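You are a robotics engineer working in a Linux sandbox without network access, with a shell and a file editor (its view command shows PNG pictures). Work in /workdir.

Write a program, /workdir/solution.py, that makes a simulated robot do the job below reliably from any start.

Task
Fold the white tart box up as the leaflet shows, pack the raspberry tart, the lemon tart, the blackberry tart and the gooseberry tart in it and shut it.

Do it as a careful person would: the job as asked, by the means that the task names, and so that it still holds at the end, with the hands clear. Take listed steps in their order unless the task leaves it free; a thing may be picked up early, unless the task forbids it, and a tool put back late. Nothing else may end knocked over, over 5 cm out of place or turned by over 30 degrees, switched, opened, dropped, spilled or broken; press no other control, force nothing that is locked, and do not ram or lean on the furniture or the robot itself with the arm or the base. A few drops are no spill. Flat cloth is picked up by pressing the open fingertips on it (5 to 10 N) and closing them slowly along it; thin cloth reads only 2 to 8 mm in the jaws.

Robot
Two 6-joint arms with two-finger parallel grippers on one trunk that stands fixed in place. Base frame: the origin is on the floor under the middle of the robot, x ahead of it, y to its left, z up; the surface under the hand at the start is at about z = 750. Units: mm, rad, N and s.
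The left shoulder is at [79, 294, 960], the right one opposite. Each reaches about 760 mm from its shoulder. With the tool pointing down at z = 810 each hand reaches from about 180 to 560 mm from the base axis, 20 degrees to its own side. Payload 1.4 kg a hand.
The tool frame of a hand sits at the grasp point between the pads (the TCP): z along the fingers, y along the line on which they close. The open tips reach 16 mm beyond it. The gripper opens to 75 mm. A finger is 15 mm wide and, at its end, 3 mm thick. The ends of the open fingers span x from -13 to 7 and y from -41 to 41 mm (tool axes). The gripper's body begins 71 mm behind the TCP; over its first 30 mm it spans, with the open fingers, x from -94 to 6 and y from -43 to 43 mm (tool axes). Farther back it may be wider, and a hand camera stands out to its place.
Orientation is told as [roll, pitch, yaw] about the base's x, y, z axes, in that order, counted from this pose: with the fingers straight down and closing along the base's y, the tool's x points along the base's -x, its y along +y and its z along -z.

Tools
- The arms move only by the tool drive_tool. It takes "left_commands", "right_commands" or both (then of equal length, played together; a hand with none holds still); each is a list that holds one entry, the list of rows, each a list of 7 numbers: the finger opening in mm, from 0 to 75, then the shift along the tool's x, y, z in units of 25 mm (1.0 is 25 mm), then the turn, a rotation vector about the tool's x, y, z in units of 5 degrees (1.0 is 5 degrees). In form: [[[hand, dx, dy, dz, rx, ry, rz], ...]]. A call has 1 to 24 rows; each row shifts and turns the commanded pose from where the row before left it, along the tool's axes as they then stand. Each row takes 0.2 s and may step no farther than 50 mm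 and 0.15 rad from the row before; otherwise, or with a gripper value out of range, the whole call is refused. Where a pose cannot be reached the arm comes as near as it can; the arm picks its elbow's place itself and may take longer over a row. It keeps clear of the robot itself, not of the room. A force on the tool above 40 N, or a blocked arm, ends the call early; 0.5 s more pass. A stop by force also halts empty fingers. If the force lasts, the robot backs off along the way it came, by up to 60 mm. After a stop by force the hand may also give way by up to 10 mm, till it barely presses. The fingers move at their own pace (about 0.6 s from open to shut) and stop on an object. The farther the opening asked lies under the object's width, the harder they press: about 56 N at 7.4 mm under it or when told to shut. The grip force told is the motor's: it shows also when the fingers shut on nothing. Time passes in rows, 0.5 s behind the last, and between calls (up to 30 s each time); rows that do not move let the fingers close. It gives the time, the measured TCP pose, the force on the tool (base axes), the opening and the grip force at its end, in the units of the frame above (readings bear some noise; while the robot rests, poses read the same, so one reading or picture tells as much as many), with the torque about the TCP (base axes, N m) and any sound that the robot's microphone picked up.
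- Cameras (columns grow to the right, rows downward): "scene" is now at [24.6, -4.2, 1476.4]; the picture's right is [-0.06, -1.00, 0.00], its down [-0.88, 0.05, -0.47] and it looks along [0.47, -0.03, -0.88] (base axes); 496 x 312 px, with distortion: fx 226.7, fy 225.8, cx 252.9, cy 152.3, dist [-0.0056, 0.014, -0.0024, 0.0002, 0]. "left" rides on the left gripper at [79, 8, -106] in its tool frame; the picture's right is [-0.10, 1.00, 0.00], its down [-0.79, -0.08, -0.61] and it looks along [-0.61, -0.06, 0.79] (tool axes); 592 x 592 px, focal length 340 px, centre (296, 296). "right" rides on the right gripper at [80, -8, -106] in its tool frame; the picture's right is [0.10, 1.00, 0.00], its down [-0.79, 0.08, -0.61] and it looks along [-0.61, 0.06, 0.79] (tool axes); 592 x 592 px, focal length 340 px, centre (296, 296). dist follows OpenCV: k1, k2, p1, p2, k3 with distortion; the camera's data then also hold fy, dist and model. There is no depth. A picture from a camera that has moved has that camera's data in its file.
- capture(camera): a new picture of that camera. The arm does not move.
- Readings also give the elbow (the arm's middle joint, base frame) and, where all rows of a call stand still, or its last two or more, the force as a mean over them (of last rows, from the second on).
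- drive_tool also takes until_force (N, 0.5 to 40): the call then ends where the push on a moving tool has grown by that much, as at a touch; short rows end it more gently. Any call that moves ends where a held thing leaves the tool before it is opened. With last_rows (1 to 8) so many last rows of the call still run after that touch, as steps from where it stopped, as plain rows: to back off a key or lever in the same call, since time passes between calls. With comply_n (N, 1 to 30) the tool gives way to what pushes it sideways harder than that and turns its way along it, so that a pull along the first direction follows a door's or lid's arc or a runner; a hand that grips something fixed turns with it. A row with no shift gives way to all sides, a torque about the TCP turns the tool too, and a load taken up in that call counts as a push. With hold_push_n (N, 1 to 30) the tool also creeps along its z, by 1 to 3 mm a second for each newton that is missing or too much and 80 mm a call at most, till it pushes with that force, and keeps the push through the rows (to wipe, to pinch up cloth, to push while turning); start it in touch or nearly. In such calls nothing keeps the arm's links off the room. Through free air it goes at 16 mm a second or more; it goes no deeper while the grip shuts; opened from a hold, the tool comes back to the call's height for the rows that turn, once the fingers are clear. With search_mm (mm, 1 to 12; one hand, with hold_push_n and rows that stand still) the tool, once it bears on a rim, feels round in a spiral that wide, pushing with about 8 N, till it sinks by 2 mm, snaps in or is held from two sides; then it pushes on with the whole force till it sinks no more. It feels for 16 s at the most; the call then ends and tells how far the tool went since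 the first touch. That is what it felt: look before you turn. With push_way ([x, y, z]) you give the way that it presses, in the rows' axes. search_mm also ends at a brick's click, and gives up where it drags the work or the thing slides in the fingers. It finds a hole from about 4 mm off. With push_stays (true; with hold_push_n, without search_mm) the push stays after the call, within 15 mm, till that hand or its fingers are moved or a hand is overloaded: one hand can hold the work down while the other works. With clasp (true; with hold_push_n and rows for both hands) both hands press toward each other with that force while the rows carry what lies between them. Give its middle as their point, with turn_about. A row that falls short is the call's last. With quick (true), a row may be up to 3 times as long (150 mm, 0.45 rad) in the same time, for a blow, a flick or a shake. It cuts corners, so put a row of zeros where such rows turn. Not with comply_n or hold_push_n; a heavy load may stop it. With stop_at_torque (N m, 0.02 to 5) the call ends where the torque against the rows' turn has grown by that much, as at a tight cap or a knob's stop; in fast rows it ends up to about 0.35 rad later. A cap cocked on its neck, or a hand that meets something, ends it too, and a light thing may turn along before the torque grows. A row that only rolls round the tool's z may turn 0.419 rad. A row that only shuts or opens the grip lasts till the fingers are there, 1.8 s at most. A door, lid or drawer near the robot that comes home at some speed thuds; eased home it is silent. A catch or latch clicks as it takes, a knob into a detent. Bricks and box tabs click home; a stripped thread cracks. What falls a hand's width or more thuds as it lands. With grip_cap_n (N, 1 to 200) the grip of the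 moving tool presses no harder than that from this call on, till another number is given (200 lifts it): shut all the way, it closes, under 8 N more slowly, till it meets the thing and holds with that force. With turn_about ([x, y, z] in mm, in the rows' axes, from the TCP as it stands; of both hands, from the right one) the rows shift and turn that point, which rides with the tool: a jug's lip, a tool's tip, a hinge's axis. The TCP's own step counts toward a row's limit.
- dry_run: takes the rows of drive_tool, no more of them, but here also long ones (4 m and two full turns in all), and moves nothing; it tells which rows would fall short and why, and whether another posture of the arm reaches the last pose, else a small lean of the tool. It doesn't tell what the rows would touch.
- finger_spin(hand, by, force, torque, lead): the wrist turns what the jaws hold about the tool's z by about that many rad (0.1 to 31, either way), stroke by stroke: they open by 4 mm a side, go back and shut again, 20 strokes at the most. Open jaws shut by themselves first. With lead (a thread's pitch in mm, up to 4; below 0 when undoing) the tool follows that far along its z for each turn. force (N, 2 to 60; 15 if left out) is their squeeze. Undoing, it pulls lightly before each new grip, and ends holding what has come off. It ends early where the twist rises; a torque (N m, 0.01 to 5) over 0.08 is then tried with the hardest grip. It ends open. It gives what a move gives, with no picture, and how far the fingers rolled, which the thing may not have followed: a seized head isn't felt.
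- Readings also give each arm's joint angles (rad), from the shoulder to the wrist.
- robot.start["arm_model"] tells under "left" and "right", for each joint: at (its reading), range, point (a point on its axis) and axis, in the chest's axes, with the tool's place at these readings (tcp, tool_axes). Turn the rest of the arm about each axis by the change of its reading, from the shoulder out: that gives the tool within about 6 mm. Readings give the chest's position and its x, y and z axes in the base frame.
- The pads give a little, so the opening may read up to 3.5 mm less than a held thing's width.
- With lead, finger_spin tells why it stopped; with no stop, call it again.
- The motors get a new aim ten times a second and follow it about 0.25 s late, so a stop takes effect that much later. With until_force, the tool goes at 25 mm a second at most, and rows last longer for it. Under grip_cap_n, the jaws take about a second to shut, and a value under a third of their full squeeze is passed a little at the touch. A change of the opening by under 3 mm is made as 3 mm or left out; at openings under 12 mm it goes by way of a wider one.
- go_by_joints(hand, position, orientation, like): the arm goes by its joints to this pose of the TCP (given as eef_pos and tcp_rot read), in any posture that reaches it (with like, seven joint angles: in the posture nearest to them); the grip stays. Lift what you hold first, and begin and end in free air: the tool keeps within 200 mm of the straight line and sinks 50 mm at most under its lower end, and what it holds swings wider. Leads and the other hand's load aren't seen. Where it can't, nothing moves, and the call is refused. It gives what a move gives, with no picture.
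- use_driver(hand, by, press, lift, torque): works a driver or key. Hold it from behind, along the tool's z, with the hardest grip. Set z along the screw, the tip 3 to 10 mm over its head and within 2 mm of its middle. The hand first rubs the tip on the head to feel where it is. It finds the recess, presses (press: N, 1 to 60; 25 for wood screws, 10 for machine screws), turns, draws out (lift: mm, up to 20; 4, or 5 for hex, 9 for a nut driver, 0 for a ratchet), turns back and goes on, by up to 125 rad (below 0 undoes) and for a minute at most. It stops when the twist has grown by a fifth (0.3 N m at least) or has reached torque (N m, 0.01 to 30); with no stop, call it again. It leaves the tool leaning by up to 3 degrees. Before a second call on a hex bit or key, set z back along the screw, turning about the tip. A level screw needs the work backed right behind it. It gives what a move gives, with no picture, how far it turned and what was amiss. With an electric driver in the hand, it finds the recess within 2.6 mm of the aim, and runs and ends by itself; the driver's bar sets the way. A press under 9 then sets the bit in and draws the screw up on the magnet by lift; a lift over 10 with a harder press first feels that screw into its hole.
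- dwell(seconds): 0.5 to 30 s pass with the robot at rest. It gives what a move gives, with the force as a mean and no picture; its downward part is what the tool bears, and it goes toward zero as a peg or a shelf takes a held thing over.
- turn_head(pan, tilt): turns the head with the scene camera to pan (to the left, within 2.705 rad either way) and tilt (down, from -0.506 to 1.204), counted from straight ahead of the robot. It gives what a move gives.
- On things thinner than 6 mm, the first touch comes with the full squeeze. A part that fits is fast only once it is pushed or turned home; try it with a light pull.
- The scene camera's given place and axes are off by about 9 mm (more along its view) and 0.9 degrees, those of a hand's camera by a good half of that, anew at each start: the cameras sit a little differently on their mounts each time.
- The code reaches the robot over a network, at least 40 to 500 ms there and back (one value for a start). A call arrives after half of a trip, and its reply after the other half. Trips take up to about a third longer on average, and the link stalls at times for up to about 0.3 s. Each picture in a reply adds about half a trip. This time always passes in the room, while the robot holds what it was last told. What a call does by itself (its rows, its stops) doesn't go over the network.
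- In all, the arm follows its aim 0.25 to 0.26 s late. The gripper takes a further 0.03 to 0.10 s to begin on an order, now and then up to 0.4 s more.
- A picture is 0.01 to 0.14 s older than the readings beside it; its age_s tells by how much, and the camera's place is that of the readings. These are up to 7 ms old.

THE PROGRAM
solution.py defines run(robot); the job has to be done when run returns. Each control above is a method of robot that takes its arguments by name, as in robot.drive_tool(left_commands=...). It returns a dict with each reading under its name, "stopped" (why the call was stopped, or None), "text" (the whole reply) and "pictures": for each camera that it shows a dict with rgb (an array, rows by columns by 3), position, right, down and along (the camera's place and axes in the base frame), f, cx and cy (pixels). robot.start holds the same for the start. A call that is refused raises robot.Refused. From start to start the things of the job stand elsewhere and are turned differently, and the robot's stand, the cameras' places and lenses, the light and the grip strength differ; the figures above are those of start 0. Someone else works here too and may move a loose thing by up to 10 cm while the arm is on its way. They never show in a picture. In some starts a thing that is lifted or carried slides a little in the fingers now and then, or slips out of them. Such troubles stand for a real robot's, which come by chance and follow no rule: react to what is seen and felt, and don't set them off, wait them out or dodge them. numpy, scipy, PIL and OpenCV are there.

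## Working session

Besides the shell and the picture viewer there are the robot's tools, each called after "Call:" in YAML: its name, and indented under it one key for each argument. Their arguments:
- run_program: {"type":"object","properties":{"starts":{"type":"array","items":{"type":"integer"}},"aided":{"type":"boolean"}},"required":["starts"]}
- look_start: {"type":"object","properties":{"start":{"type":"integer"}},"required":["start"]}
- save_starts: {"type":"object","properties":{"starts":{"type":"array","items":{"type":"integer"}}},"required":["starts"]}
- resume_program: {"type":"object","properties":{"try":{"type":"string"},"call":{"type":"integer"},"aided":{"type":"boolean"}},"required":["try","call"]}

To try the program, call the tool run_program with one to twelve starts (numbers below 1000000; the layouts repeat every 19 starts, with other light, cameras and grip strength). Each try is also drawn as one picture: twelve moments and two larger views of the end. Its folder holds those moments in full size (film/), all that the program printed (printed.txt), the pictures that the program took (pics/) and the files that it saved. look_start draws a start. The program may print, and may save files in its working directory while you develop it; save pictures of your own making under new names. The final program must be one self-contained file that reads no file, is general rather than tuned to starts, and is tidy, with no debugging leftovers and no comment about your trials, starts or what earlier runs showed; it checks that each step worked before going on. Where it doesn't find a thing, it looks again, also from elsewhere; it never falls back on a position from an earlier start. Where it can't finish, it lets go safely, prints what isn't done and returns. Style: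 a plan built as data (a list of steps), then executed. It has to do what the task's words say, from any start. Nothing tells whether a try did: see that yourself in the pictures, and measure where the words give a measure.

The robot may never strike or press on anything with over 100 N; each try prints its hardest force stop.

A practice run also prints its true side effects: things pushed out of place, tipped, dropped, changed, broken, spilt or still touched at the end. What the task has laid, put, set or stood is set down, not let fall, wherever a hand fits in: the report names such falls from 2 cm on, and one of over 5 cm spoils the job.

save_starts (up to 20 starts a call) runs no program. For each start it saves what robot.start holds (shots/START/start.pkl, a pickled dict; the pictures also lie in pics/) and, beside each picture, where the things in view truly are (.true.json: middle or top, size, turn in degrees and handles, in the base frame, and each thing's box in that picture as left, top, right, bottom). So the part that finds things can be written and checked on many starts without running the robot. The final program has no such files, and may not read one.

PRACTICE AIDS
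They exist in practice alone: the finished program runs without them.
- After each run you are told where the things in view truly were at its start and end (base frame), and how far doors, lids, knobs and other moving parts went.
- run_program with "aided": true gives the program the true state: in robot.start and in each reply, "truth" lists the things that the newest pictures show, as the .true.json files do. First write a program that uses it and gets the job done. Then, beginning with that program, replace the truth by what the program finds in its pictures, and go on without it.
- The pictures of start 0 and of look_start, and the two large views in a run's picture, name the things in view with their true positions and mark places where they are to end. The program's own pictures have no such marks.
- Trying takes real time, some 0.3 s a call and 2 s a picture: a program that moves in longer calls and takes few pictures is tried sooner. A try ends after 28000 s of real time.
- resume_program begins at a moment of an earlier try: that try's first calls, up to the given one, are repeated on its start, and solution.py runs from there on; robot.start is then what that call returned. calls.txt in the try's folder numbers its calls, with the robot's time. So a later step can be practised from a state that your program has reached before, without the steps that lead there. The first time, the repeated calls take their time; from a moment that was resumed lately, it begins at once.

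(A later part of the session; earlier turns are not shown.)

```bash
cd /workdir && cat fin/7_holds* fin/9_plan*; cat devf.py
```

```text
# ---------------------------------------------------------------- holding and placing the box

GRIP_DEPTH = 27
ON_TABLE = np.array([(x, y, 0) for x, y in oblong(-90, 90, -120, 120)])


class Grip:
    """A hold on a panel's faces: where along its crease, how far from it, the fingers' lean and which way round."""

    def __init__(self, name, along, depth, lean, flip):
        panel = PANELS[name]
        self.name, self.along, self.depth, self.lean, self.flip = name, along, depth, lean, flip
        self.tip = panel.hinge + panel.axis * along + panel.out * depth
        ahead, across = -panel.out * cos(lean) - panel.axis * sin(lean), EZ * flip
        self.rotation = np.c_[np.cross(across, ahead), across, ahead]

    def on(self, shape, width=0, press=0):
        return Pose(shape.point(self.name, self.tip), shape.places[self.name][0] @ self.rotation, width, -press * EZ)

    def around(self, shape, held, width):
        """Open jaws that stand as for the shape held, but with the panel as it is between them."""
        panel = PANELS[self.name]
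        middle = self.tip + panel.out * (panel.length - self.depth) / 2
        return self.on(held, width).but(shift=shape.point(self.name, middle) - held.point(self.name, middle))


def grips(name, alongs, leans, depth=GRIP_DEPTH):
    return [Grip(name, along, depth, lean, flip) for along, lean, flip in product(alongs, leans, (1, -1))]


def blend(first, last, share):
    return Shape({name: first[name] + (last[name] - first[name]) * share for name in PANELS})


def grip_options(shape, candidates, stages, width, cost=0.0, hand="right"):
    """Ways to take a panel and lead it through the stages; each has the poses to come, to hold and to leave."""
    name = candidates[0].name
    paths = []
    for grip in candidates:
        around = grip.around(shape, stages[0], width)
        paths.append([around.back(55), around] + [grip.on(stage) for stage in stages] + [grip.on(stages[-1], 34).back(45)])
    balls = np.array([[pose.balls() for pose in path] for path in paths])
    coming = np.minimum(shape.gap(balls[:, :2]).min(1), shape.gap((balls[:, 0] + 2 * balls[:, 1]) / 3))
    holding = np.min([stage.gap(balls[:, 2 + i], family(name)) for i, stage in enumerate(stages)], 0)
    return [Option(hand, cost + abs(grip.lean) % 90 / 25 + abs(grip.along) / 40 + max(0, 10 - before) + 2 * max(0, 3 - after),
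                   path, (grip, stages))
            for grip, path, before, after in zip(candidates, paths, coming, holding) if before > 2 and after > -3]


def choose(rig, options, places=None):
    if not options:
        raise Trouble("there is no room for the hand")
    return options[rig.worth(places or [rig.box], options).min(0).argmax()]


def take(rig, option):
    """Takes hold of a panel, and checks that the card is in the jaws."""
    hand, (hover, around, held) = option.hand, option.poses[:3]
    rig.travel(hand, hover)
    rig.glance(hand, 25, 6)
    rig.go(hand, hover, around, speed=10)
    rig.go(hand, around.but(width=20), around.but(width=20), around.toward(held, 0.3).but(width=14),
           around.toward(held, 0.6).but(width=0), held, speed=8, rest=4, cap=200)
    for squeeze in (45, 34):
        if rig.reply[hand + "_gripper_force"] < 30:
            rig.go(hand, held, rest=3, cap=squeeze)
    if not 1.0 < rig.width(hand) < 6.0:
        raise Trouble(f"the {option.detail[0].name} is not in the jaws")
    rig.arms[hand].holding = True


def leave(rig, hand, pose, width=40):
    rig.go(hand, pose, speed=15)
    rig.arms[hand].holding = False
    rig.go(hand, pose.but(width=14), pose.but(width=width), pose.but(width=width), pose.but(width=width).back(55), speed=15)


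def lead(rig, hand, grip, first, last, step, press=0):
    """Turns the panel in the jaws from one shape of the card to another."""
    count = int(abs(last[grip.name] - first[grip.name]) / step) + 2
    rig.go(hand, *(grip.on(blend(first, last, share), press=press) for share in np.linspace(0, 1, count)), speed=15)


def between(first, last, share):
    return Frame(*(first.values + (last.values - first.values) * share))


def carry(rig, hand, place):
    """Slides the box to a place by the wall that is in the jaws."""
    if place.distance(rig.box) > 1:
        held = rig.goal(hand).but(push=np.zeros(3))
        path = [held.seen_from(rig.box, between(rig.box, place, share)) for share in np.linspace(0.2, 1, 5)]
        rig.go(hand, *path, speed=12, spin=3, rest=1)
        rig.box = place


def free_space(rig, places, ground):
    """How clear of other things the card lies at each place, and how far these points of it are on the table."""
    points = rig.shape.edges()[0][::3]
    balls = np.array([np.c_[place.world(points), np.zeros(len(points))] for place in places])
    depth = rig.room.depth[rig.room.cells(np.array([place.world(ground) for place in places]))].min(1)
    return np.min([rig.room.gap(balls) - 8, body_gap(balls), depth], 0)


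def best_place(rig, demands, hint, pull=0.02, ground=ON_TABLE):
    """A place for the box at which each list of options has a good one: where it is, or else near the hint."""
    if not all(demands):
        raise Trouble("there is no room for the hand")
    hint = Frame(*hint)
    places = [Frame(*(hint.values + change))
              for change in product(spread_of(120, 15), spread_of(175, 25), spread_of(40, 8))]
    halfway = free_space(rig, [between(rig.box, place, 0.5) for place in places], ON_TABLE)
    space = np.minimum(free_space(rig, places, ground), halfway + 8)
    losses = pull * np.array([place.distance(hint) for place in places]) + np.maximum(0, 12 - space) * np.where(space < 0, 3, 1)

    def worth(place):
        worths = [rig.worth([place], options).max() for options in demands]
        return min(worths) + 0.1 * (np.mean(worths) - min(worths))

    bound = min(AT_EASE - min(option.cost for option in options) for options in demands)
    off_table = max(0, -rig.room.depth[rig.room.cells(rig.box.world(ground))].min())
    best, top = rig.box, worth(rig.box) - pull * rig.box.distance(hint) - 3 * off_table + 5
    for i in np.argsort(losses)[:600]:
        if bound - losses[i] <= top:
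            break
        if (score := worth(places[i]) - losses[i]) > top:
            best, top = places[i], score
    return best


def side_options(rig, sides, leans=range(-40, 41, 20)):
    """Ways to take the box by a side wall that stands."""
    return [option for side in sides if rig.shape[side] > 30 for option in grip_options(
        rig.shape, grips(side, (-45, -20, 0, 20, 45), leans), [rig.shape.but({side: 90})], 56, abs(rig.shape[side] - 90) / 10)]


def let_side_go(rig, hand, grip):
    """Opens the jaws on a side wall while they follow it to where it springs."""
    if rig.shape[grip.name] > 70:
        return leave(rig, hand, grip.on(rig.shape))
    rig.arms[hand].holding = False
    held, around = rig.goal(hand), grip.around(rig.shape, rig.shape.but({grip.name: 90}), 50)
    rig.go(hand, *(held.toward(around, share).but(width=width) for share, width in ((0.3, 0), (0.6, 6), (0.9, 10), (1, 14))),
           around, around, around.back(45), speed=15)


def bring(rig, place):
    """Moves the box to a place, with a new hold on the way if need be."""
    for _ in range(3):
        if place.distance(rig.box) < 20:
            return
        options = side_options(rig, SIDES)
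        options += [option._replace(hand="left", cost=option.cost + 6) for option in options]
        for share in (1, 0.65, 0.35):
            goal = between(rig.box, place, share)
            option = choose(rig, options, [rig.box, goal])
            if rig.comfort([rig.box, goal], [option]).min() > 4:
                break
        rig.park(OTHER[option.hand])
        take(rig, option)
        carry(rig, option.hand, goal)
        let_side_go(rig, option.hand, option.detail[0])
        rig.glance(option.hand, 40, 10)


def arrange(rig, demands, hint, pull=0.02, ground=ON_TABLE):
    bring(rig, best_place(rig, demands, hint, pull, ground))


def take_side_to(rig, options, hint, pull=0.02):
    """Takes a side wall and slides the box by it to where the option goes well; gives that option."""
    place = best_place(rig, [options], hint, pull)
    there = rig.worth([place], options)[0]
    here = rig.worth([rig.box], [option._replace(poses=option.poses[:3]) for option in options])[0]
    if np.minimum(here, there).max() < min(there.max() - 4, 8):
        bring(rig, place)
        here = rig.worth([rig.box], [option._replace(poses=option.poses[:3]) for option in options])[0]
    option = options[np.minimum(here, there).argmax()]
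    rig.park(OTHER[option.hand])
    take(rig, option)
    carry(rig, option.hand, place)
    return option


def arm_balls(rig, option):
    """The balls of an arm at each pose of an option."""
    arm, poses = rig.arms[option.hand], [pose.seen_from(WORLD, rig.box) for pose in option.poses]
    rotations = np.array([pose.rotation for pose in poses])
    q = arm.chain.postures(WORLD.world([pose.tip for pose in poses]) - rotations @ TIP, rotations)
    return arm.balls(q - arm.errors[:6], max(pose.width for pose in poses))


def beside(rig, options, busy, part=slice(None)):
    """The best option among those that stay clear of the other arm, which goes through the option busy."""
    theirs = arm_balls(rig, busy).reshape(-1, 4)
    gaps = [gap_between(arm_balls(rig, option)[part], theirs).min() - 25 for option in options]
    scores = np.min([rig.comfort([rig.box], options)[0], gaps, np.full(len(options), AT_EASE)], 0)
    return options[(scores - [option.cost for option in options]).argmax()]


def pin(rig, option, force):
    """Holds the card down with the finger tips."""
    hover, spot = option.poses
    if np.linalg.norm(rig.goal(option.hand).tip - spot.tip) > 12 or not rig.goal(option.hand).push.any():
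        unpin(rig, option.hand)
        rig.travel(option.hand, hover)
        rig.go(option.hand, spot.but(shift=15 * EZ), speed=15)
        rig.go(option.hand, spot, spot.but(push=-force * EZ), speed=6, rest=1)


def unpin(rig, hand, lift=45):
    if rig.goal(hand).push.any():
        pose = rig.goal(hand).but(push=np.zeros(3))
        rig.go(hand, pose, pose.but(shift=lift * EZ), speed=12)
# ---------------------------------------------------------------- the plan

# wanted: the least angles that creases must keep for the step to count; moved: the creases that it may leave anywhere.
Step = namedtuple("Step", "name action arguments wanted moved", defaults=[(), {}, ()])
EARS = ("far front ear", "far back ear", "near back ear", "near front ear")
PLAN = [
    Step("find the blank and the tarts", find_things),
    Step("learn the arms' errors", calibrate),
    Step("stand one side up", stand_sides, (1,), moved=SIDES),
    Step("stand the other side up", stand_sides, (2,), moved=SIDES),
    Step("turn the four ears in", fold_ears, (EARS,), dict.fromkeys(EARS, 60)),
    Step("raise the front wall", tip_box, ("front wall", 78, 96, 35, (390, -275, 5)), {"front wall": 24}),
    Step("lock the inner wall", hem, moved=("front wall", "wall top", "inner wall")),
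    Step("raise the back wall", tip_box, ("back wall", 90, 90, 30, (380, -100, -10)), {"back wall": 18}),
    Step("fold the flap in", fold_flap, ("flap", 95, (410, -170, 12)), {"flap": 40}),
    Step("start the near wing", fold_flap, ("near wing", 105, (410, -170, 12)), {"near wing": 40}),
    Step("fold the near wing in", fold_flap, ("near wing", 158, (420, -110, -40)), {"near wing": 78}),
    Step("start the far wing", fold_flap, ("far wing", 105, (420, -110, -40)), {"far wing": 40}),
    Step("fold the far wing in", fold_flap, ("far wing", 158, (420, -110, -40)), {"far wing": 78}),
    *(Step(f"pack the {name} tart", pack, (name,)) for name in FILLINGS),
    Step("shut the lid", shut_lid, (), {"back wall": 80, "lid": 84}),
]


def let_go(rig):
    """Opens both hands where they are and draws them back into free air."""
    for hand, arm in rig.arms.items():
        arm.holding = False
        with suppress(Trouble):
            pose = rig.goal(hand).but(push=np.zeros(3))
            if rig.shape.gap(pose.balls()) < 30 or pose.tip[2] < 60:
                wide = pose.but(width=max(pose.width, 60))
                rig.go(hand, pose.but(width=max(pose.width, 14)), wide, rest=3, cap=200)
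                rig.go(hand, wide.back(45), wide.back(45).but(shift=25 * EZ), speed=10)


def recover(rig, step):
    """Lets go and finds out how things stand."""
    let_go(rig)
    if rig.tints:
        names = [name for name in (*step.wanted, *step.moved) if name not in SIDES or rig.shape[name] < 80]
        unsure = {name: (-22 if name in EARS else 0, 102) for name in names}
        rig.survey(unsure)
        rig.inspect(unsure, 20, 6)


def carry_out(rig, step):
    """Tries a step until it is seen to have worked; says whether it has."""
    for _ in range(4):
        try:
            step.action(rig, *step.arguments)
        except Trouble as trouble:
            print(f"{step.name}: {trouble}")
            with suppress(Trouble):
                recover(rig, step)
            if not step.wanted:
                continue
        if all(rig.shape[name] >= least for name, least in step.wanted.items()):
            return True
    return False


def run(robot):
    rig = Rig(robot)
    for i, step in enumerate(PLAN):
        if not carry_out(rig, step):
            let_go(rig)
            print("Not done:", "; ".join(rest.name for rest in PLAN[i:]))
            break
    else:
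        print("The box is folded, packed and shut.")
    with suppress(Trouble):
        rig.park(*HANDS)
# ===== DEV HOOKS (not part of the final program)
import pickle, io, base64, builtins, time, traceback
builtins.DEVG = globals(); RESUME = None; UPTO = 99; DEV = {'n': 0, 'A': {}, 'B': None, 'T': {}, 'step': 0}
np.set_printoptions(linewidth=200, suppress=True, precision=1)
SHORT = {'right side': 'NS', 'left side': 'FS', 'right front ear': 'NFe', 'left front ear': 'FFe', 'right back ear': 'NBe', 'left back ear': 'FBe',
         'front wall': 'FW', 'wall top': 'WT', 'inner wall': 'IW', 'back wall': 'BW', 'lid': 'LID', 'right lid wing': 'NW', 'left lid wing': 'FWg', 'lid flap': 'FL'}
MINE = {'NS': 'near side', 'FS': 'far side', 'NFe': 'near front ear', 'FFe': 'far front ear', 'NBe': 'near back ear', 'FBe': 'far back ear', 'FW': 'front wall', 'WT': 'wall top', 'IW': 'inner wall', 'BW': 'back wall', 'LID': 'lid', 'NW': 'near wing', 'FWg': 'far wing', 'FL': 'flap'}
INV = {v: k for k, v in MINE.items()}
def say(*a):
    with open('log.txt', 'a') as f: print(*a, file=f)
def I(v): return str(np.round(v).astype(int).tolist()).replace(' ', '')
def learn(r):
    for t in r.get('truth', []):
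        n = t['name']
        if n == 'white tart box': DEV['B'] = t
        elif 'now' in t and n[15:] in SHORT: DEV['A'][SHORT[n[15:]]] = t['now']
        elif n.endswith(' tart') or 'sheet' in n: DEV['T'][n.split()[0]] = t
def tframe():
    b = DEV['B']; return b and Frame(b['centre'][0], b['centre'][1], b['yaw'] % 360 - 180)
def tstate():
    b = DEV['B']
    return (f"B{I(tframe().values)}" + (f"z{b['centre'][2]:.0f}" if b['centre'][2] > 753 else '') + ' ' + ' '.join(f"{k}{v:.0f}" for k, v in sorted(DEV['A'].items()) if abs(v) >= 1.5)) if b else ''
def dump(o):
    with open('rec.pkl', 'ab') as f: pickle.dump(o, f)
_call = Rig.call
def call(self, control, **kw):
    _call(self, control, **kw); DEV['n'] += 1; r = self.reply; learn(r)
    dump(dict(n=DEV['n'], control=control, r={k: v for k, v in r.items() if k != 'pictures'}))
    extra = [l for l in r['text'].split('\n') if 'heard' in l or 'out of reach' in l]
    if r['stopped'] or extra: say(f"!#{DEV['n']}", (r['stopped'] or '')[:110], *extra)
    if control == 'dwell': say(f" #{DEV['n']} dwell", tstate())
Rig.call = call
_go = Rig.go
def go(self, hand, *a, **kw):
    try: _go(self, hand, *a, **kw)
    finally:
        r = self.reply; g, w = self.goal(hand), self.where(hand)
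        say(f" #{DEV['n']} {hand[0]} g{I(g.tip)} e{I(w.tip - g.tip)} w{w.width:.1f} G{r[hand + '_gripper_force']:.0f} F{I(np.array(r[hand + '_contact_force']) @ self.box.rotation)}", tstate())
Rig.go = go
Rig.note_gap = lambda self, hand, gap: gap < 10 and say('! travel gap', hand, round(gap))
_view = Rig.view
def view(self, camera):
    v = _view(self, camera); DEV['view'] = v
    dump(dict(n=DEV['n'], control='view', camera=camera, png=cv2.imencode('.png', v.rgb)[1], focal=v.focal, centre=v.centre, pose=v.pose, hidden=np.packbits(v.hidden), backed=np.packbits(v.backed),
              usual=self.tints.get(camera), box=self.box.values, angles=self.shape.angles, B=DEV['B'], A=dict(DEV['A']), T=dict(DEV['T']), step=DEV['step']))
    return v
Rig.view = view
_locate = locate
def locate(view, box, shape, reach, swing, unsure):
    dump(dict(n=DEV['n'], control='locate', args=(reach, swing, unsure)))
    try: f = _locate(view, box, shape, reach, swing, unsure)
    except Trouble: say(f"? #{DEV['n']} locate failed r{reach}", tstate()); raise
    t = tframe()
    say(f"= #{DEV['n']} {'scene' if view.size[0] < 500 else 'hand'} r{reach} share{f.share:.2f} len{f.length:.0f} moved{I(f.box.values - box.values)}", f"err{I(f.box.values - t.values)} cam{I(f.pose[0] - view.pose[0])}" if t else I(f.box.values),
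        *[f"{INV[k]}={f.shape[k]:.0f}/{DEV['A'].get(INV[k], -99):.0f}" for k in INV if k in unsure or (t and abs(f.shape[k] - DEV['A'].get(INV[k], f.shape[k])) > 6)])
    return f
locate.__globals__['locate'] = locate
def traced(name, text):
    f = globals()[name]
    def g(*a, **k):
        t = time.process_time(); o = f(*a, **k); t = time.process_time() - t
        say(f"* {name}", text(o, *a, **k), f"{t:.0f}s" if t > 3 else ''); return o
    globals()[name] = g
def otext(rig, o):
    d = o.detail; d = d[0] if isinstance(d, tuple) else d; d = getattr(d, 'grip', d)
    return f"{o.hand} comfort{rig.comfort([rig.box], [o])[0, 0]:.0f} cost{o.cost:.0f} " + (f"{d.name} al{d.along:.0f} lean{d.lean:.0f} f{d.flip}" if isinstance(d, Grip) else f"z{I(o.poses[-1].rotation[:, 2] * 100)} x{I(o.poses[-1].rotation[:, 0] * 100)} at{I(o.poses[-1].tip)}")
traced('choose', lambda o, rig, *a: otext(rig, o))
traced('take_side_to', lambda o, rig, *a: otext(rig, o))
traced('best_route', lambda o, rig, *a: otext(rig, o))
traced('beside', lambda o, rig, options, busy, part=slice(None): otext(rig, o) + f" gap{gap_between(arm_balls(rig, o)[part], arm_balls(rig, busy).reshape(-1, 4)).min():.0f}")
traced('best_place', lambda o, rig, demands, hint, *a: f"{I(rig.box.values)}->{I(o.values)} hint{hint} worth{I([rig.worth([o], d).max() for d in demands])} space{free_space(rig, [o], ON_TABLE)[0]:.0f}")
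traced('fit_errors', lambda o, arms, guess: f"moved{I(o.values - guess.values)} " + (f"err{(o.values - tframe().values).round(1)} " if DEV['B'] else '') + ' '.join(f"{a.hand} n{len(a.sightings)} rms{np.sqrt(np.mean(a.misfits(a.errors, o)[15:] ** 2)):.1f} tips{a.tips is not None}" for a in arms))
traced('find_tarts', lambda o, rig, v: ' '.join(f"{k[0]}{I(p[:2] - DEV['T'][k]['centre'][:2]) if k in DEV['T'] else I(p[:2])}" for k, p in rig.tarts.items()) + f" sheet{rig.sheet is not None and I(rig.sheet[:2])}")
traced('spot_tart', lambda o, rig, hand, name, near, reach: f"{name} moved{I((o - near)[:2])} " + (f"err{I(rig.box.world(o)[:2] - DEV['T'][name]['centre'][:2])} inbox{I(tframe().local(DEV['T'][name]['centre']))}" if name in DEV['T'] else ''))
_CLS = {k: v for k, v in globals().items() if isinstance(v, type) and v.__module__ == Rig.__module__}
class _P(pickle.Pickler):
    def persistent_id(s, o): return 'robot' if o is DEV.get('robot') else None
    def reducer_override(s, o):
        if isinstance(o, type) and _CLS.get(o.__name__) is o: return eval, (f"__import__('builtins').DEVG['_CLS']['{o.__name__}']",)
        return NotImplemented
def checkpoint(rig, i):
    import zlib
    r = copy(rig); r.reply = {k: v for k, v in rig.reply.items() if k != 'pictures'}; r.last_views = {}
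    for h, v in rig.last_views.items():
        v = copy(v); v.rgb = v.tint = v.tone = None; v.dark = v.backed = v.hidden; r.last_views[h] = v
    f = io.BytesIO(); _P(f).dump((r, {k: v for k, v in DEV.items() if k not in ('robot', 'view')}))
    open(f"ck_{i:02d}_{DEV['n']}.pkl", 'wb').write(zlib.compress(f.getvalue()))
_carry_out = carry_out
def carry_out(rig, step):
    i = DEV['step'] = PLAN0.index(step); checkpoint(rig, i); say(f"== {i} {step.name} #{DEV['n']} t{rig.reply['t']:.0f}", tstate())
    return _carry_out(rig, step)
_print = print
def print(*a, **k):
    if 'file' not in k: say('!!', *a)
    _print(*a, **k)
_run, _Rig, PLAN0 = run, Rig, list(PLAN)
def run(robot):
    import zlib
    DEV['robot'] = robot; learn(robot.start); g = globals(); first = 0
    if RESUME:
        class U(pickle.Unpickler):
            def persistent_load(s, pid): return robot
        rig, d = U(io.BytesIO(zlib.decompress(base64.b64decode(RESUME)))).load(); DEV.update(d); rig.__dict__.setdefault('clicks', 0); first = d['step']
    else: rig = Rig(robot)
    PLAN[:] = PLAN0[first:UPTO]; g['Rig'] = lambda r: rig
    try: _run(robot)
    except Exception: say('!! CRASH', traceback.format_exc()[-900:])
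    finally: g['Rig'] = _Rig
    if UPTO < len(PLAN0): DEV['step'] = UPTO; checkpoint(rig, UPTO)
    say(f"== end #{DEV['n']} t{rig.reply['t']:.0f}", tstate())
```

```bash
cd /workdir && sed -n 1,300p fin/8_steps*
```

```text
# ---------------------------------------------------------------- getting ready


def find_tarts(rig, view):
    """Finds the tarts that are not packed yet in the head's picture."""
    near_things = distance_transform_edt(~rig.room.things) < 3
    discs = find_discs(view, np.array([420, 0]), 450, TABLE + 21, lambda points: near_things[rig.room.cells(points)])
    if discs and rig.sheet is None:
        rig.sheet = max((disc[1] for disc in discs), key=lambda middle: sum(
            score for score, other, _ in discs if np.linalg.norm(other - middle) < 135))
    if rig.sheet is not None:
        rig.sheet = rig.room.sort_things(rig.sheet)
        discs = [(score - 0.15 * (np.linalg.norm((middle - rig.sheet)[:2]) > 100), middle, tint) for score, middle, tint in discs]
    rig.tarts = name_tarts(discs, [name for name in FILLINGS if name not in rig.packed])


def find_things(rig):
    """Finds the flat blank, the table and the tarts."""
    rig.park(*HANDS)
    for pan, swing in ((-0.1, 60), (-0.35, 180), (0.15, 180)):
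        rig.call("turn_head", pan=pan, tilt=1.1)
        rig.room = rig.eye = rig.sheet = None
        with suppress(Trouble):
            find_tarts(rig, rig.survey(reach=260, swing=swing))
            if len(rig.tarts) == len(FILLINGS):
                return
    raise Trouble("the blank and the four tarts are not all to be seen")


def viewpoints(rig, hand):
    """Six poses, all turned differently, from which a hand's camera sees the flat blank."""
    chance, foot = np.random.default_rng(1), rig.box.local(rig.arms[hand].chain.points[0])
    for spin in np.linspace(-80, 80, 6):
        options = []
        for x, y, lean, pitch, roll, slant, far in chance.uniform((-70, -170, 0, -10, -20, 17, 190),
                                                                 (70, 150, 25, 15, 20, 40, 320), (60, 7)):
            facing = np.degrees(np.arctan2(y - foot[1], x - foot[0]))
            rotation = attitude(facing, lean) @ DOWN @ about(EZ, spin) @ about(EX, roll) @ attitude(0, pitch)
            tip = np.array([x, y, 0]) - rotation @ (far * np.array([-sin(slant), 0, cos(slant)]) + CAMERA)
            if tip[2] > 55:
                options.append(Option(hand, far / 100, [Pose(tip, rotation, 75)]))
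        best = options[(np.minimum(rig.comfort([rig.box], options, 35)[0], 30) - [one.cost for one in options]).argmax()]
        yield best.poses[0]


def calibrate(rig):
    """Learns where the hands and cameras truly are, from pictures of the flat blank."""
    rig.eye = None
    rig.survey()
    guess = rig.box
    for hand in HANDS[::-1]:
        arm, pictures = rig.arms[hand], []
        arm.sightings, tints = [], []
        for pose in viewpoints(rig, hand):
            rig.travel(hand, pose)
            view = rig.view(hand)
            pictures.append(view.rgb)
            view.spread = np.repeat([0.05, 12.0], 3)
            fit = align(view, guess, rig.shape, 60, 12)
            view.pose, view.spread = fit.pose, np.repeat([0.1, 30.0], 3)
            fit = Fit(view, fit.box, rig.shape, [0.01] * 3).refine(4, 2, 2)
            if fit.share > 0.75 and fit.length > 250:
                arm.add_sighting(arm.joints(rig.reply), fit)
                tints.append((view.wood, view.white))
        pixels = find_finger_tips(pictures)
        arm.tips = None if pixels is None else ((view.focal, view.centre), pixels, rig.width(hand))
        rig.park(hand)
        if len(arm.sightings) < 3:
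            raise Trouble(f"the {hand} hand has seen too little of the blank")
        rig.tints[hand] = np.median(tints, 0)
    view = rig.survey()
    if rig.box.distance(guess) > 8:
        raise Trouble("the blank has moved")
    rig.box = fit_errors(list(rig.arms.values()), guess)
    view.spread = np.repeat([0.02, 12.0], 3)
    rig.eye = Fit(view, rig.box, rig.shape, [0.01] * 3).refine(30, 20, 12, 7, 4, 4).pose
    find_tarts(rig, rig.survey(reach=10, swing=2))


# ---------------------------------------------------------------- the sides


class Pinch:
    """A hand over a flat side wall, with one finger on the base and the other beyond the wall's edge."""

    def __init__(self, grip):
        panel = PANELS[grip.name]
        self.grip, self.out, self.axis, self.length = grip, panel.out, panel.axis, panel.length
        self.hinge = panel.hinge + panel.axis * grip.along + EZ * CARD / 2
        self.rotation = grip.on(Shape({grip.name: 90})).rotation

    def pose(self, inside, roll, width, height=0, press=0, jaws=None):
        """The inner tip stands so far inside the crease, and the hand is rolled about it."""
        tilt = about(self.axis, roll)
        return Pose(self.hinge - inside * self.out + height * EZ + tilt @ self.out * width / 2, tilt @ self.rotation,
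                    width if jaws is None else jaws, -press * EZ)

    def span(self, inside, angle, overlap):
        """Roll and opening for the wall at this angle, with its edge so far up the outer finger."""
        x, z = inside + self.length * cos(angle), self.length * sin(angle)
        width = np.sqrt(x * x + z * z - overlap * overlap)
        return np.degrees(np.arctan2(z, x) - np.arctan2(overlap, width)), width

    def biting(self, angle, overlap, width=None, out=0, jaws=0):
        """The upright hand with the wall's edge so far up its outer finger."""
        width = overlap / np.tan(np.radians(angle)) + CARD / sin(angle) if width is None else width
        edge = self.hinge + self.out * (self.length * cos(angle) + CARD / 2 * sin(angle))
        return Pose(edge + self.out * (out - width / 2) + EZ * (self.length * sin(angle) - CARD - overlap), self.rotation, jaws)


def pinch_options(rig, sides):
    options = []
    for side in sides:
        for grip in grips(side, (-45, -22, 0, 22, 45), (-12, 0, 12)):
            pinch = Pinch(grip)
            poses = [pinch.pose(20, 0, 75, 30), pinch.pose(20, -2, 75), pinch.pose(14, 34, 58),
                     grip.around(Shape({side: 50}), Shape({side: 90}), 50).back(45)]
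            if min(rig.shape.but({side: 0}).gap(pose.balls()[8:], family(side)) for pose in poses) > 3:
                cost = abs(grip.along) / 10 + abs(grip.lean) / 2
                options += [Option(hand, cost + (hand == "left") * 2, poses, pinch) for hand in HANDS]
    return options


def nick(rig, hand, pinch, angle):
    """Pinches a wall by its edge and rolls the hand, so that the crease keeps a first bend."""
    flat, press = angle < 5, 14
    roll, overlap, squeeze = (-2.2, 0, 13) if flat else (-0.5, pinch.length * sin(angle) + 0.5, 8)
    top = 38 + 1.2 * angle
    rig.go(hand, pinch.pose(20, roll, 75, 6), speed=6, rest=2)
    rig.glance(hand, 12, 3)
    rig.go(hand, pinch.pose(20, roll, 75, 5), rest=1)
    rig.settle(hand)
    rig.go(hand, pinch.pose(20, roll, 75), pinch.pose(20, roll, 75, press=press), speed=3, rest=2)
    press += np.clip(0.6 * (22 - rig.reply[hand + "_contact_force"][2]), -4, 6)
    closing = [pinch.pose(20 + flat * (width - 75) / 4, roll, width, press=press) for width in (72, 69, *range(68, 59, -1))]
    rig.go(hand, *closing[:2], speed=99, cap=200)
    rig.go(hand, *(pose.but(width=0) for pose in closing[2:]), speed=99, rest=2, cap=squeeze)
    width = rig.width(hand)
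    inside = width - pinch.length * cos(angle)
    if inside > 5:
        path = [pinch.pose(inside, early, width, 0, press, 0) for early in np.arange(roll, 3, 0.6)]
        path += [pinch.pose(inside, *pinch.span(inside, now, overlap), 0, press, 0) for now in np.arange(angle + 6, top + 1, 2)]
        rig.go(hand, *path, speed=99, rest=20)
        roll = pinch.span(inside, top, overlap)[0]
    inside = max(inside, 5)
    opening = np.linspace(rig.width(hand), 75, 5)[1:]
    rig.go(hand, *(pinch.pose(inside, roll, width, press=8) for width in opening), speed=99, cap=200)
    rig.go(hand, pinch.pose(inside, roll, 75), pinch.pose(inside, roll, 75, 8), pinch.pose(inside, 0, 75, 8),
           pinch.pose(20, 0, 75, 30), spin=5)
    rig.shape = rig.shape.but({pinch.grip.name: rest_after(top)})


def bite(rig, hand, pinch, angle):
    """Shuts the upright jaws on a wall that stands up a little, which draws it upright between them."""
    overlap, grip = pinch.length * sin(angle) - 4, pinch.grip
    width = overlap / np.tan(np.radians(angle)) + CARD / sin(angle)
    rig.go(hand, pinch.biting(angle, overlap, 75, 10, 75), speed=5, rest=1)
    rig.go(hand, pinch.biting(angle, overlap, width + 6, 3, width + 6), speed=4, rest=2, cap=200)
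    angles = [angle, angle, *np.arange(angle, 88.1, 2 if angle < 30 else 4)]
    rig.go(hand, *(pinch.biting(now, overlap) for now in angles), speed=99)
    rig.pause(4)
    rig.shape = rig.shape.but({grip.name: 50 if rig.width(hand) > 1 else angle})
    let_side_go(rig, hand, Grip(grip.name, grip.along, pinch.length - overlap, grip.lean, grip.flip))


def raise_side(rig, sides):
    """Brings the handiest of these side walls a stage further up."""
    options = pinch_options(rig, sides)
    if max(rig.shape[side] for side in SIDES) > 35:
        ground = np.r_[ON_TABLE * [1, 0.8, 1], [PANELS[sides[0]].out * 150]]
        arrange(rig, [options], (385, -225, -10), ground=ground)
    for i, option in enumerate(options):
        pinch = option.detail
        depth = rig.room.depth[rig.room.cells(rig.box.world(pinch.hinge + 57 * pinch.out))]
        options[i] = option._replace(cost=option.cost + 2 * max(0, 5 - depth) - rig.shape[pinch.grip.name])
    hand, _, poses, pinch = choose(rig, options)
    side = pinch.grip.name
    rig.park(OTHER[hand])
    rig.travel(hand, poses[0])
    rig.sight(hand)
    (bite if rig.shape[side] > 14.5 else nick)(rig, hand, pinch, rig.shape[side])
    rig.inspect({side: (0, 64)})


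def fold_side(rig, side):
    """Folds a side wall far over, so that it springs back upright."""
    stages = [rig.shape.but({side: angle}) for angle in (90, 120, 150, 88)]
    options = grip_options(rig.shape, grips(side, (-45, -20, 0, 20, 45), range(-40, 41, 10), 28), stages, 56)
    option = take_side_to(rig, options, (385, -230, -10) if side == "far side" else (360, -215, -20))
    hand, grip = option.hand, option.detail[0]
    lead(rig, hand, grip, stages[0], stages[2], 4, press=4)
    rig.pause(8)
    lead(rig, hand, grip, stages[2], stages[3], 7, press=2)
    leave(rig, hand, grip.on(stages[3]))
    rig.shape = rig.shape.but({side: 87} | dict.fromkeys(family(side)[1:], -14))
    rig.inspect({side: (44, 100)})


def stand_sides(rig, count):
    """Works on the side walls until so many of them stand."""
    for _ in range(10):
        low = sorted((side for side in SIDES if rig.shape[side] < 80), key=lambda side: -rig.shape[side])
        if len(low) <= len(SIDES) - count:
            return
        if rig.shape[low[0]] > 35:
            fold_side(rig, low[0])
        else:
            raise_side(rig, low)
    raise Trouble("the side wall does not stay up")


def ear_options(rig, ear):
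    side = PANELS[ear].parent
    along = 8 * PANELS[ear].axis @ PANELS[side].out
    stages = [rig.shape.but({side: 90, ear: angle}) for angle in (max(0, rig.shape[ear]), 45, 90, 140, 80)]
    return grip_options(rig.shape, grips(ear, (along,), (90 * np.sign(along),), 32), stages, 50)


def fold_ears(rig, ears):
    """Turns the ears in while the left hand keeps the blank from spinning."""
    ears = [ear for ear in ears if rig.shape[ear] < 60]
    pins = []
    for x, heading, lean in product((-55, 0, 55), range(45, 151, 15), (30, 48)):
        spot = Pose((x, 174, 4.5), about(EZ, heading) @ about(EY, lean) @ attitude(270))
        pins.append(Option("left", abs(x) / 30, [spot.but(shift=40 * EZ), spot]))
    arrange(rig, [ear_options(rig, ear) for ear in ears] + [pins], (390, -260, 0))
    pinned = None
    for ear in ears:
        option = choose(rig, ear_options(rig, ear))
        grip, stages = option.detail
        spot = beside(rig, [one._replace(cost=-6) if one.poses is pinned else one for one in pins], option)
        if spot.poses is not pinned:
            rig.park("right")
            unpin(rig, "left")
            pin(rig, spot, 8)
            pinned = spot.poses
        take(rig, option)
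        lead(rig, "right", grip, stages[0], stages[3], 5.5)
        rig.pause(7)
        lead(rig, "right", grip, stages[3], stages[4], 6)
        leave(rig, "right", grip.on(stages[4]), 30)
        rig.shape = rig.shape.but({ear: 82})
    unpin(rig, "left")
    rig.inspect(dict.fromkeys(ears, (-14, 90)))


# ---------------------------------------------------------------- the front and back walls


def tip_box(rig, wall, top, side_angle, rest, hint):
    """Creases a wall by tipping the box onto it against the table."""
    panel, options = PANELS[wall], []
    held = rig.shape.but({"near side": side_angle})
    for option in side_options(rig, ["near side"], range(-50, 51, 10)):
        first = option.detail[0].on(held)
        path = [Pose(panel.hinge + tilt @ (first.tip - panel.hinge), tilt @ first.rotation, 0, -EZ * min(6, 2.4 + angle / 4))
                for angle in np.linspace(0, top, top // 5 + 1) for tilt in [about(panel.axis, -angle)]]
        if Shape({}).gap(path[-1].balls()) > 4:
            options.append(option._replace(poses=option.poses[:3] + path[3::3] + path[-1:], detail=(option.detail[0], path)))
    hand, _, _, (grip, path) = take_side_to(rig, options, hint, 0.04)
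    rig.go(hand, path[0], spin=3)
    rig.go(hand, *path[:len(path) // 2], spin=4, speed=10)
    rig.go(hand, *path[len(path) // 2:], spin=4, speed=10)
    rig.pause(8)
    rig.go(hand, *path[::-1], spin=5, speed=15)
    leave(rig, hand, grip.on(rig.shape))
    rig.shape = rig.shape.but({wall: rest})
    rig.inspect({wall: (0, 60)})


def on_inner_wall(wall, top, inner, depth, slope, width, force, down=0):
    """The left hand's upper finger on the outside of the inner wall, with the three front creases at these angles."""
    shape = Shape({"front wall": wall, "wall top": top, "inner wall": inner})
    spot = shape.point("inner wall", (0, PANELS["inner wall"].hinge[1] + depth, -0.5 if width else -2))
    tilt = about(EX, -slope)
    return Pose(spot + tilt @ EY * width / 2, tilt @ attitude(0, 22), width, force * shape.places["inner wall"][0][:, 2] - down * EZ)


def softening(wall):
    """The shut fingers raise the front wall, bend the wall top over the ears and draw it back to bend it further."""
    poses = [on_inner_wall(*row) for row in (
        (wall - 10, 0, 0, 22, 50, 0, 0), (wall + 8, 1, 1, 24, 50, 0, 1), (68, 3, 3, 28, 50, 0, 2),
        (90, 6, 5, 30, 50, 0, 2), (90, 32, 10, 30, 45, 0, 2), (88, 58, 12, 28, 40, 0, 2),
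        (80, 80, 10, 26, 35, 0, 0, 4), (65, 95, 7, 26, 35, 0, 0, 5), (50, 106, 4, 26, 35, 0, 0, 6),
        (38, 114, 2, 26, 35, 0, 0, 6))]
    return [poses[0].but(shift=(0, 35, 60)), poses[0].but(shift=(0, 30, 12))] + poses


def closing():
    """The upper finger turns the inner wall down while the lower one comes to back the front wall."""
    poses = [on_inner_wall(*row) for row in (
        (38, 58, 2, 32, 35, 30, 0), (60, 70, 3, 32, 35, 40, 1), (78, 80, 5, 32, 30, 55, 2), (86, 90, 10, 32, 25, 60, 4),
        (88, 90, 30, 32, 20, 60, 5), (90, 90, 55, 32, 10, 50, 5, 1.5), (90, 90, 75, 32, 0, 36, 5, 1.5),
        (90, 90, 90, 32, -3, 26, 5, 1.5))]
    return [poses[0].but(shift=(0, 10, 25))] + poses


def seat_tabs(rig, pinched):
    """Pinches the double wall and eases the grip so that the tabs sink; presses its top if they have not clicked."""
    rig.go("left", pinched, speed=2)
```

```bash
cd /workdir && sed -n 300,610p fin/8_steps*
```

```text
    rig.go("left", pinched, speed=2)
    rig.go("left", pinched.but(width=0), rest=4)
    rig.pause(2)
    for squeeze in (25, 15, 10, 7, 5):
        rig.go("left", pinched.but(width=0), rest=5, cap=squeeze)
    rig.go("left", pinched.but(width=16), rest=2, cap=200)
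    rig.go("left", pinched.but(width=60), rest=2)
    rig.go("left", pinched.but(width=60, shift=55 * EZ), speed=12)
    if rig.clicks < 2:
        top = pinched.but(tip=(0, 88, 51), width=4)
        rig.go("left", top.but(shift=12 * EZ), rest=3)
        rig.go("left", top, *(top.but(push=(0, sideways, -10)) for sideways in (0, 3, -3, 3, 0)), top, speed=4)
    rig.go("left", pinched.but(width=60, shift=80 * EZ), speed=12)


def hem(rig):
    """Turns the wall top and the inner wall over the ears and pinches them down until both tabs click."""
    soften, close = softening(min(rig.shape["front wall"], 50)), closing()
    pinched = close[-1].but(tip=(0, 88, 18), width=12, push=np.zeros(3))
    work = Option("left", 0, soften + close + [pinched, pinched.but(shift=70 * EZ)])
    spots = [Pose((0, -45, CARD), about(EX, lean) @ attitude(yaw)) for yaw in range(0, 360, 45) for lean in (0, 15, 30)]
    pins = [Option("right", 40 * (1 + spot.rotation[2, 2]), [spot.but(shift=75 * EZ), spot]) for spot in spots]
    arrange(rig, [[work], pins], (380, -185, -10), 0.08)
    rig.park("left")
    pin(rig, beside(rig, pins, work), 12)
    if rig.shape["front wall"] > 75:
        rig.travel("left", pinched.but(width=50, shift=60 * EZ))
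        rig.go("left", pinched.but(width=50), speed=8, cap=200)
    else:
        if rig.shape["wall top"] < 35:
            rig.travel("left", soften[0])
            rig.go("left", *soften[1:3], speed=8, cap=200)
            rig.go("left", *soften[3:], speed=4)
            rig.pause(7)
            free = soften[-1].but(push=np.zeros(3))
            rig.go("left", free, free.but(shift=(0, 15, 25)), free.but(shift=(0, 45, 40)), speed=6)
            rig.shape = rig.shape.but({"front wall": 48, "wall top": 60})
        else:
            rig.travel("left", close[0].but(shift=(0, 20, 20)))
        rig.go("left", *close[:2], speed=8, cap=200)
        rig.go("left", *close[2:], speed=4)
        rig.pause(2)
    rig.shape = rig.shape.but(dict.fromkeys(("front wall", "far front ear", "near front ear", *SIDES), 89.5)
                              | {"wall top": 81, "inner wall": 99})
    seat_tabs(rig, pinched)
    unpin(rig, "right", 80)
    if rig.clicks < 2:
        raise Trouble("the tabs have not both clicked")


# ---------------------------------------------------------------- the lid's wings and flap


def fold_flap(rig, name, top, hint):
    """Takes a wing or the flap by its faces and turns it to the angle top."""
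    shape, options = rig.shape, []
    toward_flap = np.sign(PANELS[name].axis @ -EY)
    alongs = [toward_flap * along for along in (-30, -5, 20, 40)] if toward_flap else (-45, 0, 45)
    candidates = grips(name, alongs, range(-60, 61, 12), 18 if top < 130 else 25)
    for ahead, raised in product((0, 15, 30), (-8, 0, 15, 30)):
        first = shape.but({name: shape[name] + ahead})
        last = shape.but({name: top, "back wall": shape["back wall"] + raised})
        stages = [first, blend(first, last, 0.5), last, shape.but({name: max(rest_after(top), first[name])})]
        options += grip_options(shape, candidates, stages, 72, ahead / 8 + abs(raised) / 6)
    arrange(rig, [options], hint)
    option = choose(rig, options)
    grip, stages = option.detail
    rig.park("left")
    take(rig, option)
    lead(rig, "right", grip, stages[0], stages[2], 5)
    rig.pause(8)
    lead(rig, "right", grip, stages[2], stages[3], 7)
    leave(rig, "right", grip.on(stages[3]), 30)
    rig.shape = rig.shape.but({name: rest_after(top)})
    rig.inspect({"back wall": (shape["back wall"] - 8, shape["back wall"] + 8), name: (0, 110)})


# ---------------------------------------------------------------- the tarts

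SLOTS = {"raspberry": (35, -38), "lemon": (-35, -38), "blackberry": (35, 32), "gooseberry": (-35, 32)}
TART_LEANS = (0, 10, 20, 28, 36)
RIM, TART_GRIP = 21.5, 4


def at_tart(middle, yaw, lean, width):
    """The fingers on both sides of a tart's rim."""
    rotation = attitude(yaw, lean)
    return Pose(np.r_[middle[:2], RIM] + rotation @ [3, 0, 10], rotation, width)


def tart_options(rig, middle, others, width):
    """Ways to stand round a tart, clear of the card and of the other tarts; the details are the leans."""
    choices = list(product(range(0, 360, 15), TART_LEANS))
    poses = [at_tart(middle, yaw, lean, width) for yaw, lean in choices]
    balls = np.array([pose.balls() for pose in poses])
    gaps = np.minimum(rig.shape.gap(balls + [0, 0, 5, 0]), rig.shape.gap(balls + [0, 0, 25, 0]))
    for other in others:
        beside_it = np.maximum(np.linalg.norm(balls[..., :2] - other[:2], axis=-1) - TART_RADIUS, 0)
        gaps = np.minimum(gaps, (np.hypot(beside_it, np.maximum(balls[..., 2] - RIM - 2, 0)) - balls[..., 3]).min(-1))
    return [Option(hand, max(0, 9 - gap) + lean / 10, [pose.but(shift=62 * EZ), pose], lean)
            for (_, lean), pose, gap in zip(choices, poses, gaps) for hand in HANDS if gap > 1]


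def pick_options(rig, name):
    """Ways to take a tart where it is, each with all that speaks against it."""
    middle = rig.box.local(rig.tarts[name])
    options = tart_options(rig, middle, [rig.box.local(rig.tarts[other]) for other in rig.tarts if other != name], 74)
    if not options:
        raise Trouble(f"there is no room round the {name} tart")
    outward = middle - rig.box.local(rig.sheet)
    outward /= np.linalg.norm(outward[:2])
    high = rig.comfort([rig.box], [option._replace(poses=option.poses[:1]) for option in options], 5)[0]
    comfort = np.minimum(high, rig.comfort([rig.box], options, -30)[0])
    return [option._replace(cost=option.cost + AT_EASE - min(room, AT_EASE)
                            + 6 * abs(np.prod(outward @ option.poses[1].rotation @ [[0, 1], [1, 0], [0, 0]])))
            for option, room in zip(options, comfort)]


def place_options(rig, name, picks):
    """Ways to set a tart in its place, each burdened with the best way to take it with that hand and lean."""
    earlier = [np.array(SLOTS[other]) for other in list(SLOTS)[:list(SLOTS).index(name)]]
    burden = {}
    for option in sorted(picks, key=lambda option: -option.cost):
        burden[option.hand, option.detail] = option.cost
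    return [option._replace(cost=option.cost + burden[option.hand, option.detail])
            for option in tart_options(rig, np.array(SLOTS[name]), earlier, 66)
            if burden.get((option.hand, option.detail), np.inf) < 30]


def route(pick, place):
    """The way of a tart: low over the table, and just over the wall near the box."""
    poses = []
    for share in np.linspace(0, 1, 12):
        pose = pick.toward(place, share)
        outside = np.abs(pose.tip[:2]).max() - 140
        poses.append(pose.but(width=0, shift=EZ * np.clip(62 - 0.8 * outside, 28, 62)))
    return poses


def best_route(rig, name):
    picks = pick_options(rig, name)
    places = place_options(rig, name, picks)
    if not places:
        raise Trouble(f"the {name} tart is out of reach")
    options = []
    for i in np.argsort(-rig.worth([rig.box], places)[0])[:12]:
        place = places[i]
        alike = sorted((pick for pick in picks if (pick.hand, pick.detail) == (place.hand, place.detail)),
                       key=lambda pick: pick.cost)[:8]
        for pick in alike:
            turning = np.linalg.norm(rotvec(pick.poses[1].rotation.T @ place.poses[1].rotation))
            options.append(Option(place.hand, place.cost + pick.cost - alike[0].cost + turning,
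                                  route(pick.poses[1], place.poses[1]) + place.poses[1:], (pick.poses[1], place.poses[1])))
    return options[(np.minimum(rig.comfort([rig.box], options, -20)[0], AT_EASE) - [one.cost for one in options]).argmax()]


def spot_tart(rig, hand, name, near, reach):
    """Where a hand's camera sees this tart, in the box frame as that hand has it."""
    view, offset = rig.view(hand), rig.arms[hand].offset
    discs = find_discs(view, rig.box.world(near) - offset, reach, TABLE + RIM - offset[2], lambda points: True)
    discs = [disc for disc in discs if min(FILLINGS, key=lambda kind: colour_miss(disc[2], kind)) == name
             or colour_miss(disc[2], name) < 0.2]
    if not discs:
        raise Trouble(f"the {name} tart is not where it should be")
    return rig.box.local(discs[0][1] + offset)


def pack(rig, name):
    """Takes a tart gently by its rim and sets it in its place in the box."""
    rig.park(*HANDS)
    find_tarts(rig, rig.survey(reach=25, swing=6))
    if name not in rig.tarts:
        raise Trouble(f"the {name} tart is not to be seen")
    demands = {other: place_options(rig, other, pick_options(rig, other)) for other in rig.tarts}
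    if not demands[name] or rig.worth([rig.box], demands[name]).max() < 8:
        arrange(rig, [options for options in demands.values() if options], (380, -130, 0), 0.01)
    hand, _, _, (pick, place) = best_route(rig, name)
    middle = rig.box.local(rig.tarts[name])
    rig.park(OTHER[hand])
    rig.travel(hand, pick.but(shift=70 * EZ))
    for height, reach in ((45, 35), (0, 12)):
        seen = spot_tart(rig, hand, name, middle, reach)
        pick, middle = pick.but(shift=(seen - middle) * [1, 1, 0]), seen
        rig.go(hand, pick.but(shift=max(height, 22) * EZ), speed=10, rest=1)
    rig.settle(hand)
    rig.go(hand, pick, speed=6, rest=1)
    rig.settle(hand, EZ)
    rig.go(hand, pick.but(width=62), rest=1, cap=TART_GRIP)
    rig.go(hand, pick.but(width=0), rest=10)
    if not 44 < rig.width(hand) < 57:
        raise Trouble(f"the {name} tart is not in the jaws")
    rig.arms[hand].holding = True
    way, down = route(pick, place), pick
    try:
        rig.go(hand, way[0], speed=7)
        rig.go(hand, *way, speed=20, spin=5)
        down = place
        rig.glance(hand, 15, 4)
        rig.go(hand, place.but(width=0, shift=62 * EZ), speed=6, rest=1)
        rig.settle(hand)
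        rig.go(hand, place.but(width=0, shift=10 * EZ), speed=8)
    finally:
        if rig.width(hand) > 40:
            set_down(rig, hand, down)
    seen = spot_tart(rig, hand, name, np.r_[SLOTS[name], RIM], 25)
    if np.abs(seen[:2] - (0, -4)).max() > 47:
        raise Trouble(f"the {name} tart is too near the wall")
    rig.packed[name] = seen


def set_down(rig, hand, pose):
    """Lowers the tart in the jaws to this pose, lets it go and rises."""
    above = max(rig.goal(hand).tip[2] - pose.tip[2], 0)
    rig.go(hand, pose.but(width=0, shift=above * EZ), pose.but(width=0, shift=6 * EZ), speed=10)
    rig.settle(hand)
    rig.go(hand, pose.but(width=0), speed=3, rest=2)
    rig.arms[hand].holding = False
    rig.go(hand, pose.but(width=66), rest=5)
    rig.go(hand, pose.but(width=66, shift=62 * EZ), speed=10, cap=200)


# ---------------------------------------------------------------- the lid


def slanted(slope, sideways, yaw):
    """A hand whose fingers point down and by slope toward the box's front."""
    return about(EX, slope) @ about(EY, -sideways) @ attitude(yaw)


def lid_options(rig):
    """Ways for a finger tip to raise the lid from behind and bring it over until the wings are between the sides."""
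    wall, lid = rig.shape["back wall"], max(rig.shape["lid"], 0)
    rows = [(wall - 8, 0, 152, 0), (wall + 10, 3, 160, 0.1), (65, 8, 160, 0.3), (90, 12, 152, 0.5), (91, 30, 135, 0.6),
            (91, 48, 120, 0.7), (91, 62, 122, 0.8)]
    stages = [rig.shape.but({"back wall": back, "lid": max(over, lid)}) for back, over, _, _ in rows]
    options = []
    for yaw, first, middle, sideways in product(range(0, 360, 45), (60, 70), (30, 45), (0, 25, 40)):
        slopes = np.interp([row[3] for row in rows], (0, 0.5, 1), (first, middle, 30))
        poses = [Pose(stage.point("lid", (0, PANELS["lid"].hinge[1] - row[2], -2)), slanted(slope, sideways, yaw))
                 for stage, row, slope in zip(stages, rows, slopes)]
        gap = min(stage.gap(pose.but(shift=-4 * stage.places["lid"][0][:, 2]).balls()) for stage, pose in zip(stages, poses))
        if gap > -4:
            options.append(Option("right", (70 - first + 45 - middle) / 10, [poses[0].back(50)] + poses))
    return options


def stop_options(rig, hand, spot, slopes, way_in):
    """Ways to stand two finger tips against a wall from outside, so that the box cannot slide."""
    options = []
    for slope, sideways, yaw in product(slopes, (-20, 0, 20), (90, 270)):
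        pose = Pose(spot, slanted(slope, sideways, yaw), 50)
        if pose.balls()[4:, 2:].dot([1, -1]).min() > 10:
            options.append(Option(hand, abs(sideways) / 5 + abs(slope - slopes[0]) / 10,
                                  [pose.but(shift=shift) for shift in way_in] + [pose]))
    return options


def tuck_options():
    """Ways for the lower finger to land on the flap, push it behind the front wall and take the lid down."""
    options = []
    for sideways, yaw in product((-30, -15, 0, 15, 30, 45), (0, 180)):
        poses = [Pose((0, y, z) - about(EX, -25) @ EY * 22.5, slanted(-25, sideways, yaw), 45)
                 for y, z in ((95, 150), (95, 77), (88, 77), (81, 77), (75, 77), (77, 58), (80, 105))]
        options.append(Option("left", abs(sideways) / 5, poses))
    return options


def shut_lid(rig):
    """Brings the lid over, guides its flap in behind the front wall and presses it down level."""
    lids, tucks = lid_options(rig), tuck_options()
    fronts = stop_options(rig, "left", (0, 96, 34), (-55, -45), [(0, 15, 30)])
    backs = stop_options(rig, "right", (0, -97, 38), (25, 35, 45), [(0, -25, 30), (0, -10, 0)])
    arrange(rig, [lids, tucks, fronts, backs], (420, -140, 0), 0.06)
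    tuck = choose(rig, tucks)
    lid = beside(rig, lids, tuck._replace(poses=tuck.poses[:2]), slice(-1, None))
    front, back = beside(rig, fronts, lid), beside(rig, backs, tuck)
    rig.park("right")
    rig.travel("left", front.poses[0])
    rig.glance("left")
    rig.go("left", *front.poses, speed=6)
    rig.travel("right", lid.poses[0])
    rig.go("right", lid.poses[1], speed=10)
    rig.go("right", *lid.poses[2:5], speed=8, spin=4)
    rig.go("right", *lid.poses[5:], speed=8, spin=4)
    rig.shape = rig.shape.but({"back wall": 90, "lid": 62})
    rig.go("left", front.poses[-1].but(shift=(0, 45, 20)))
    rig.travel("left", tuck.poses[0])
    rig.go("left", tuck.poses[1], speed=8, rest=2)
    rig.shape = rig.shape.but({"lid": 75})
    rig.go("right", lid.poses[-1].but(shift=(0, -30, 30)))
    rig.travel("right", back.poses[0])
    rig.go("right", *back.poses[1:], speed=8)
    for pose in tuck.poses[2:5]:
        rig.go("left", pose.but(push=-3 * EY), speed=4, rest=2)
    rig.go("left", tuck.poses[5], speed=6, rest=2)
    rig.go("right", *back.poses[::-1], speed=8)
    rig.go("left", tuck.poses[6], speed=6)
    press = tuck.poses[6].but(tip=(0, 62, 95), width=0)
    rig.go("left", press, rest=2)
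    rig.go("left", press.but(tip=(0, 62, 52)), speed=5, rest=2)
    rig.go("left", press.but(tip=(0, 62, 52), push=-3 * EZ), rest=6)
    rig.go("left", press.but(tip=(0, 62, 65)), speed=5)
    rig.go("left", press.but(tip=(0, 90, 130)))
    rig.shape = rig.shape.but({"back wall": 88, "lid": 92, "flap": 92, "near wing": 90, "far wing": 90})
    rig.inspect({"lid": (20, 96), "back wall": (40, 92)})
```

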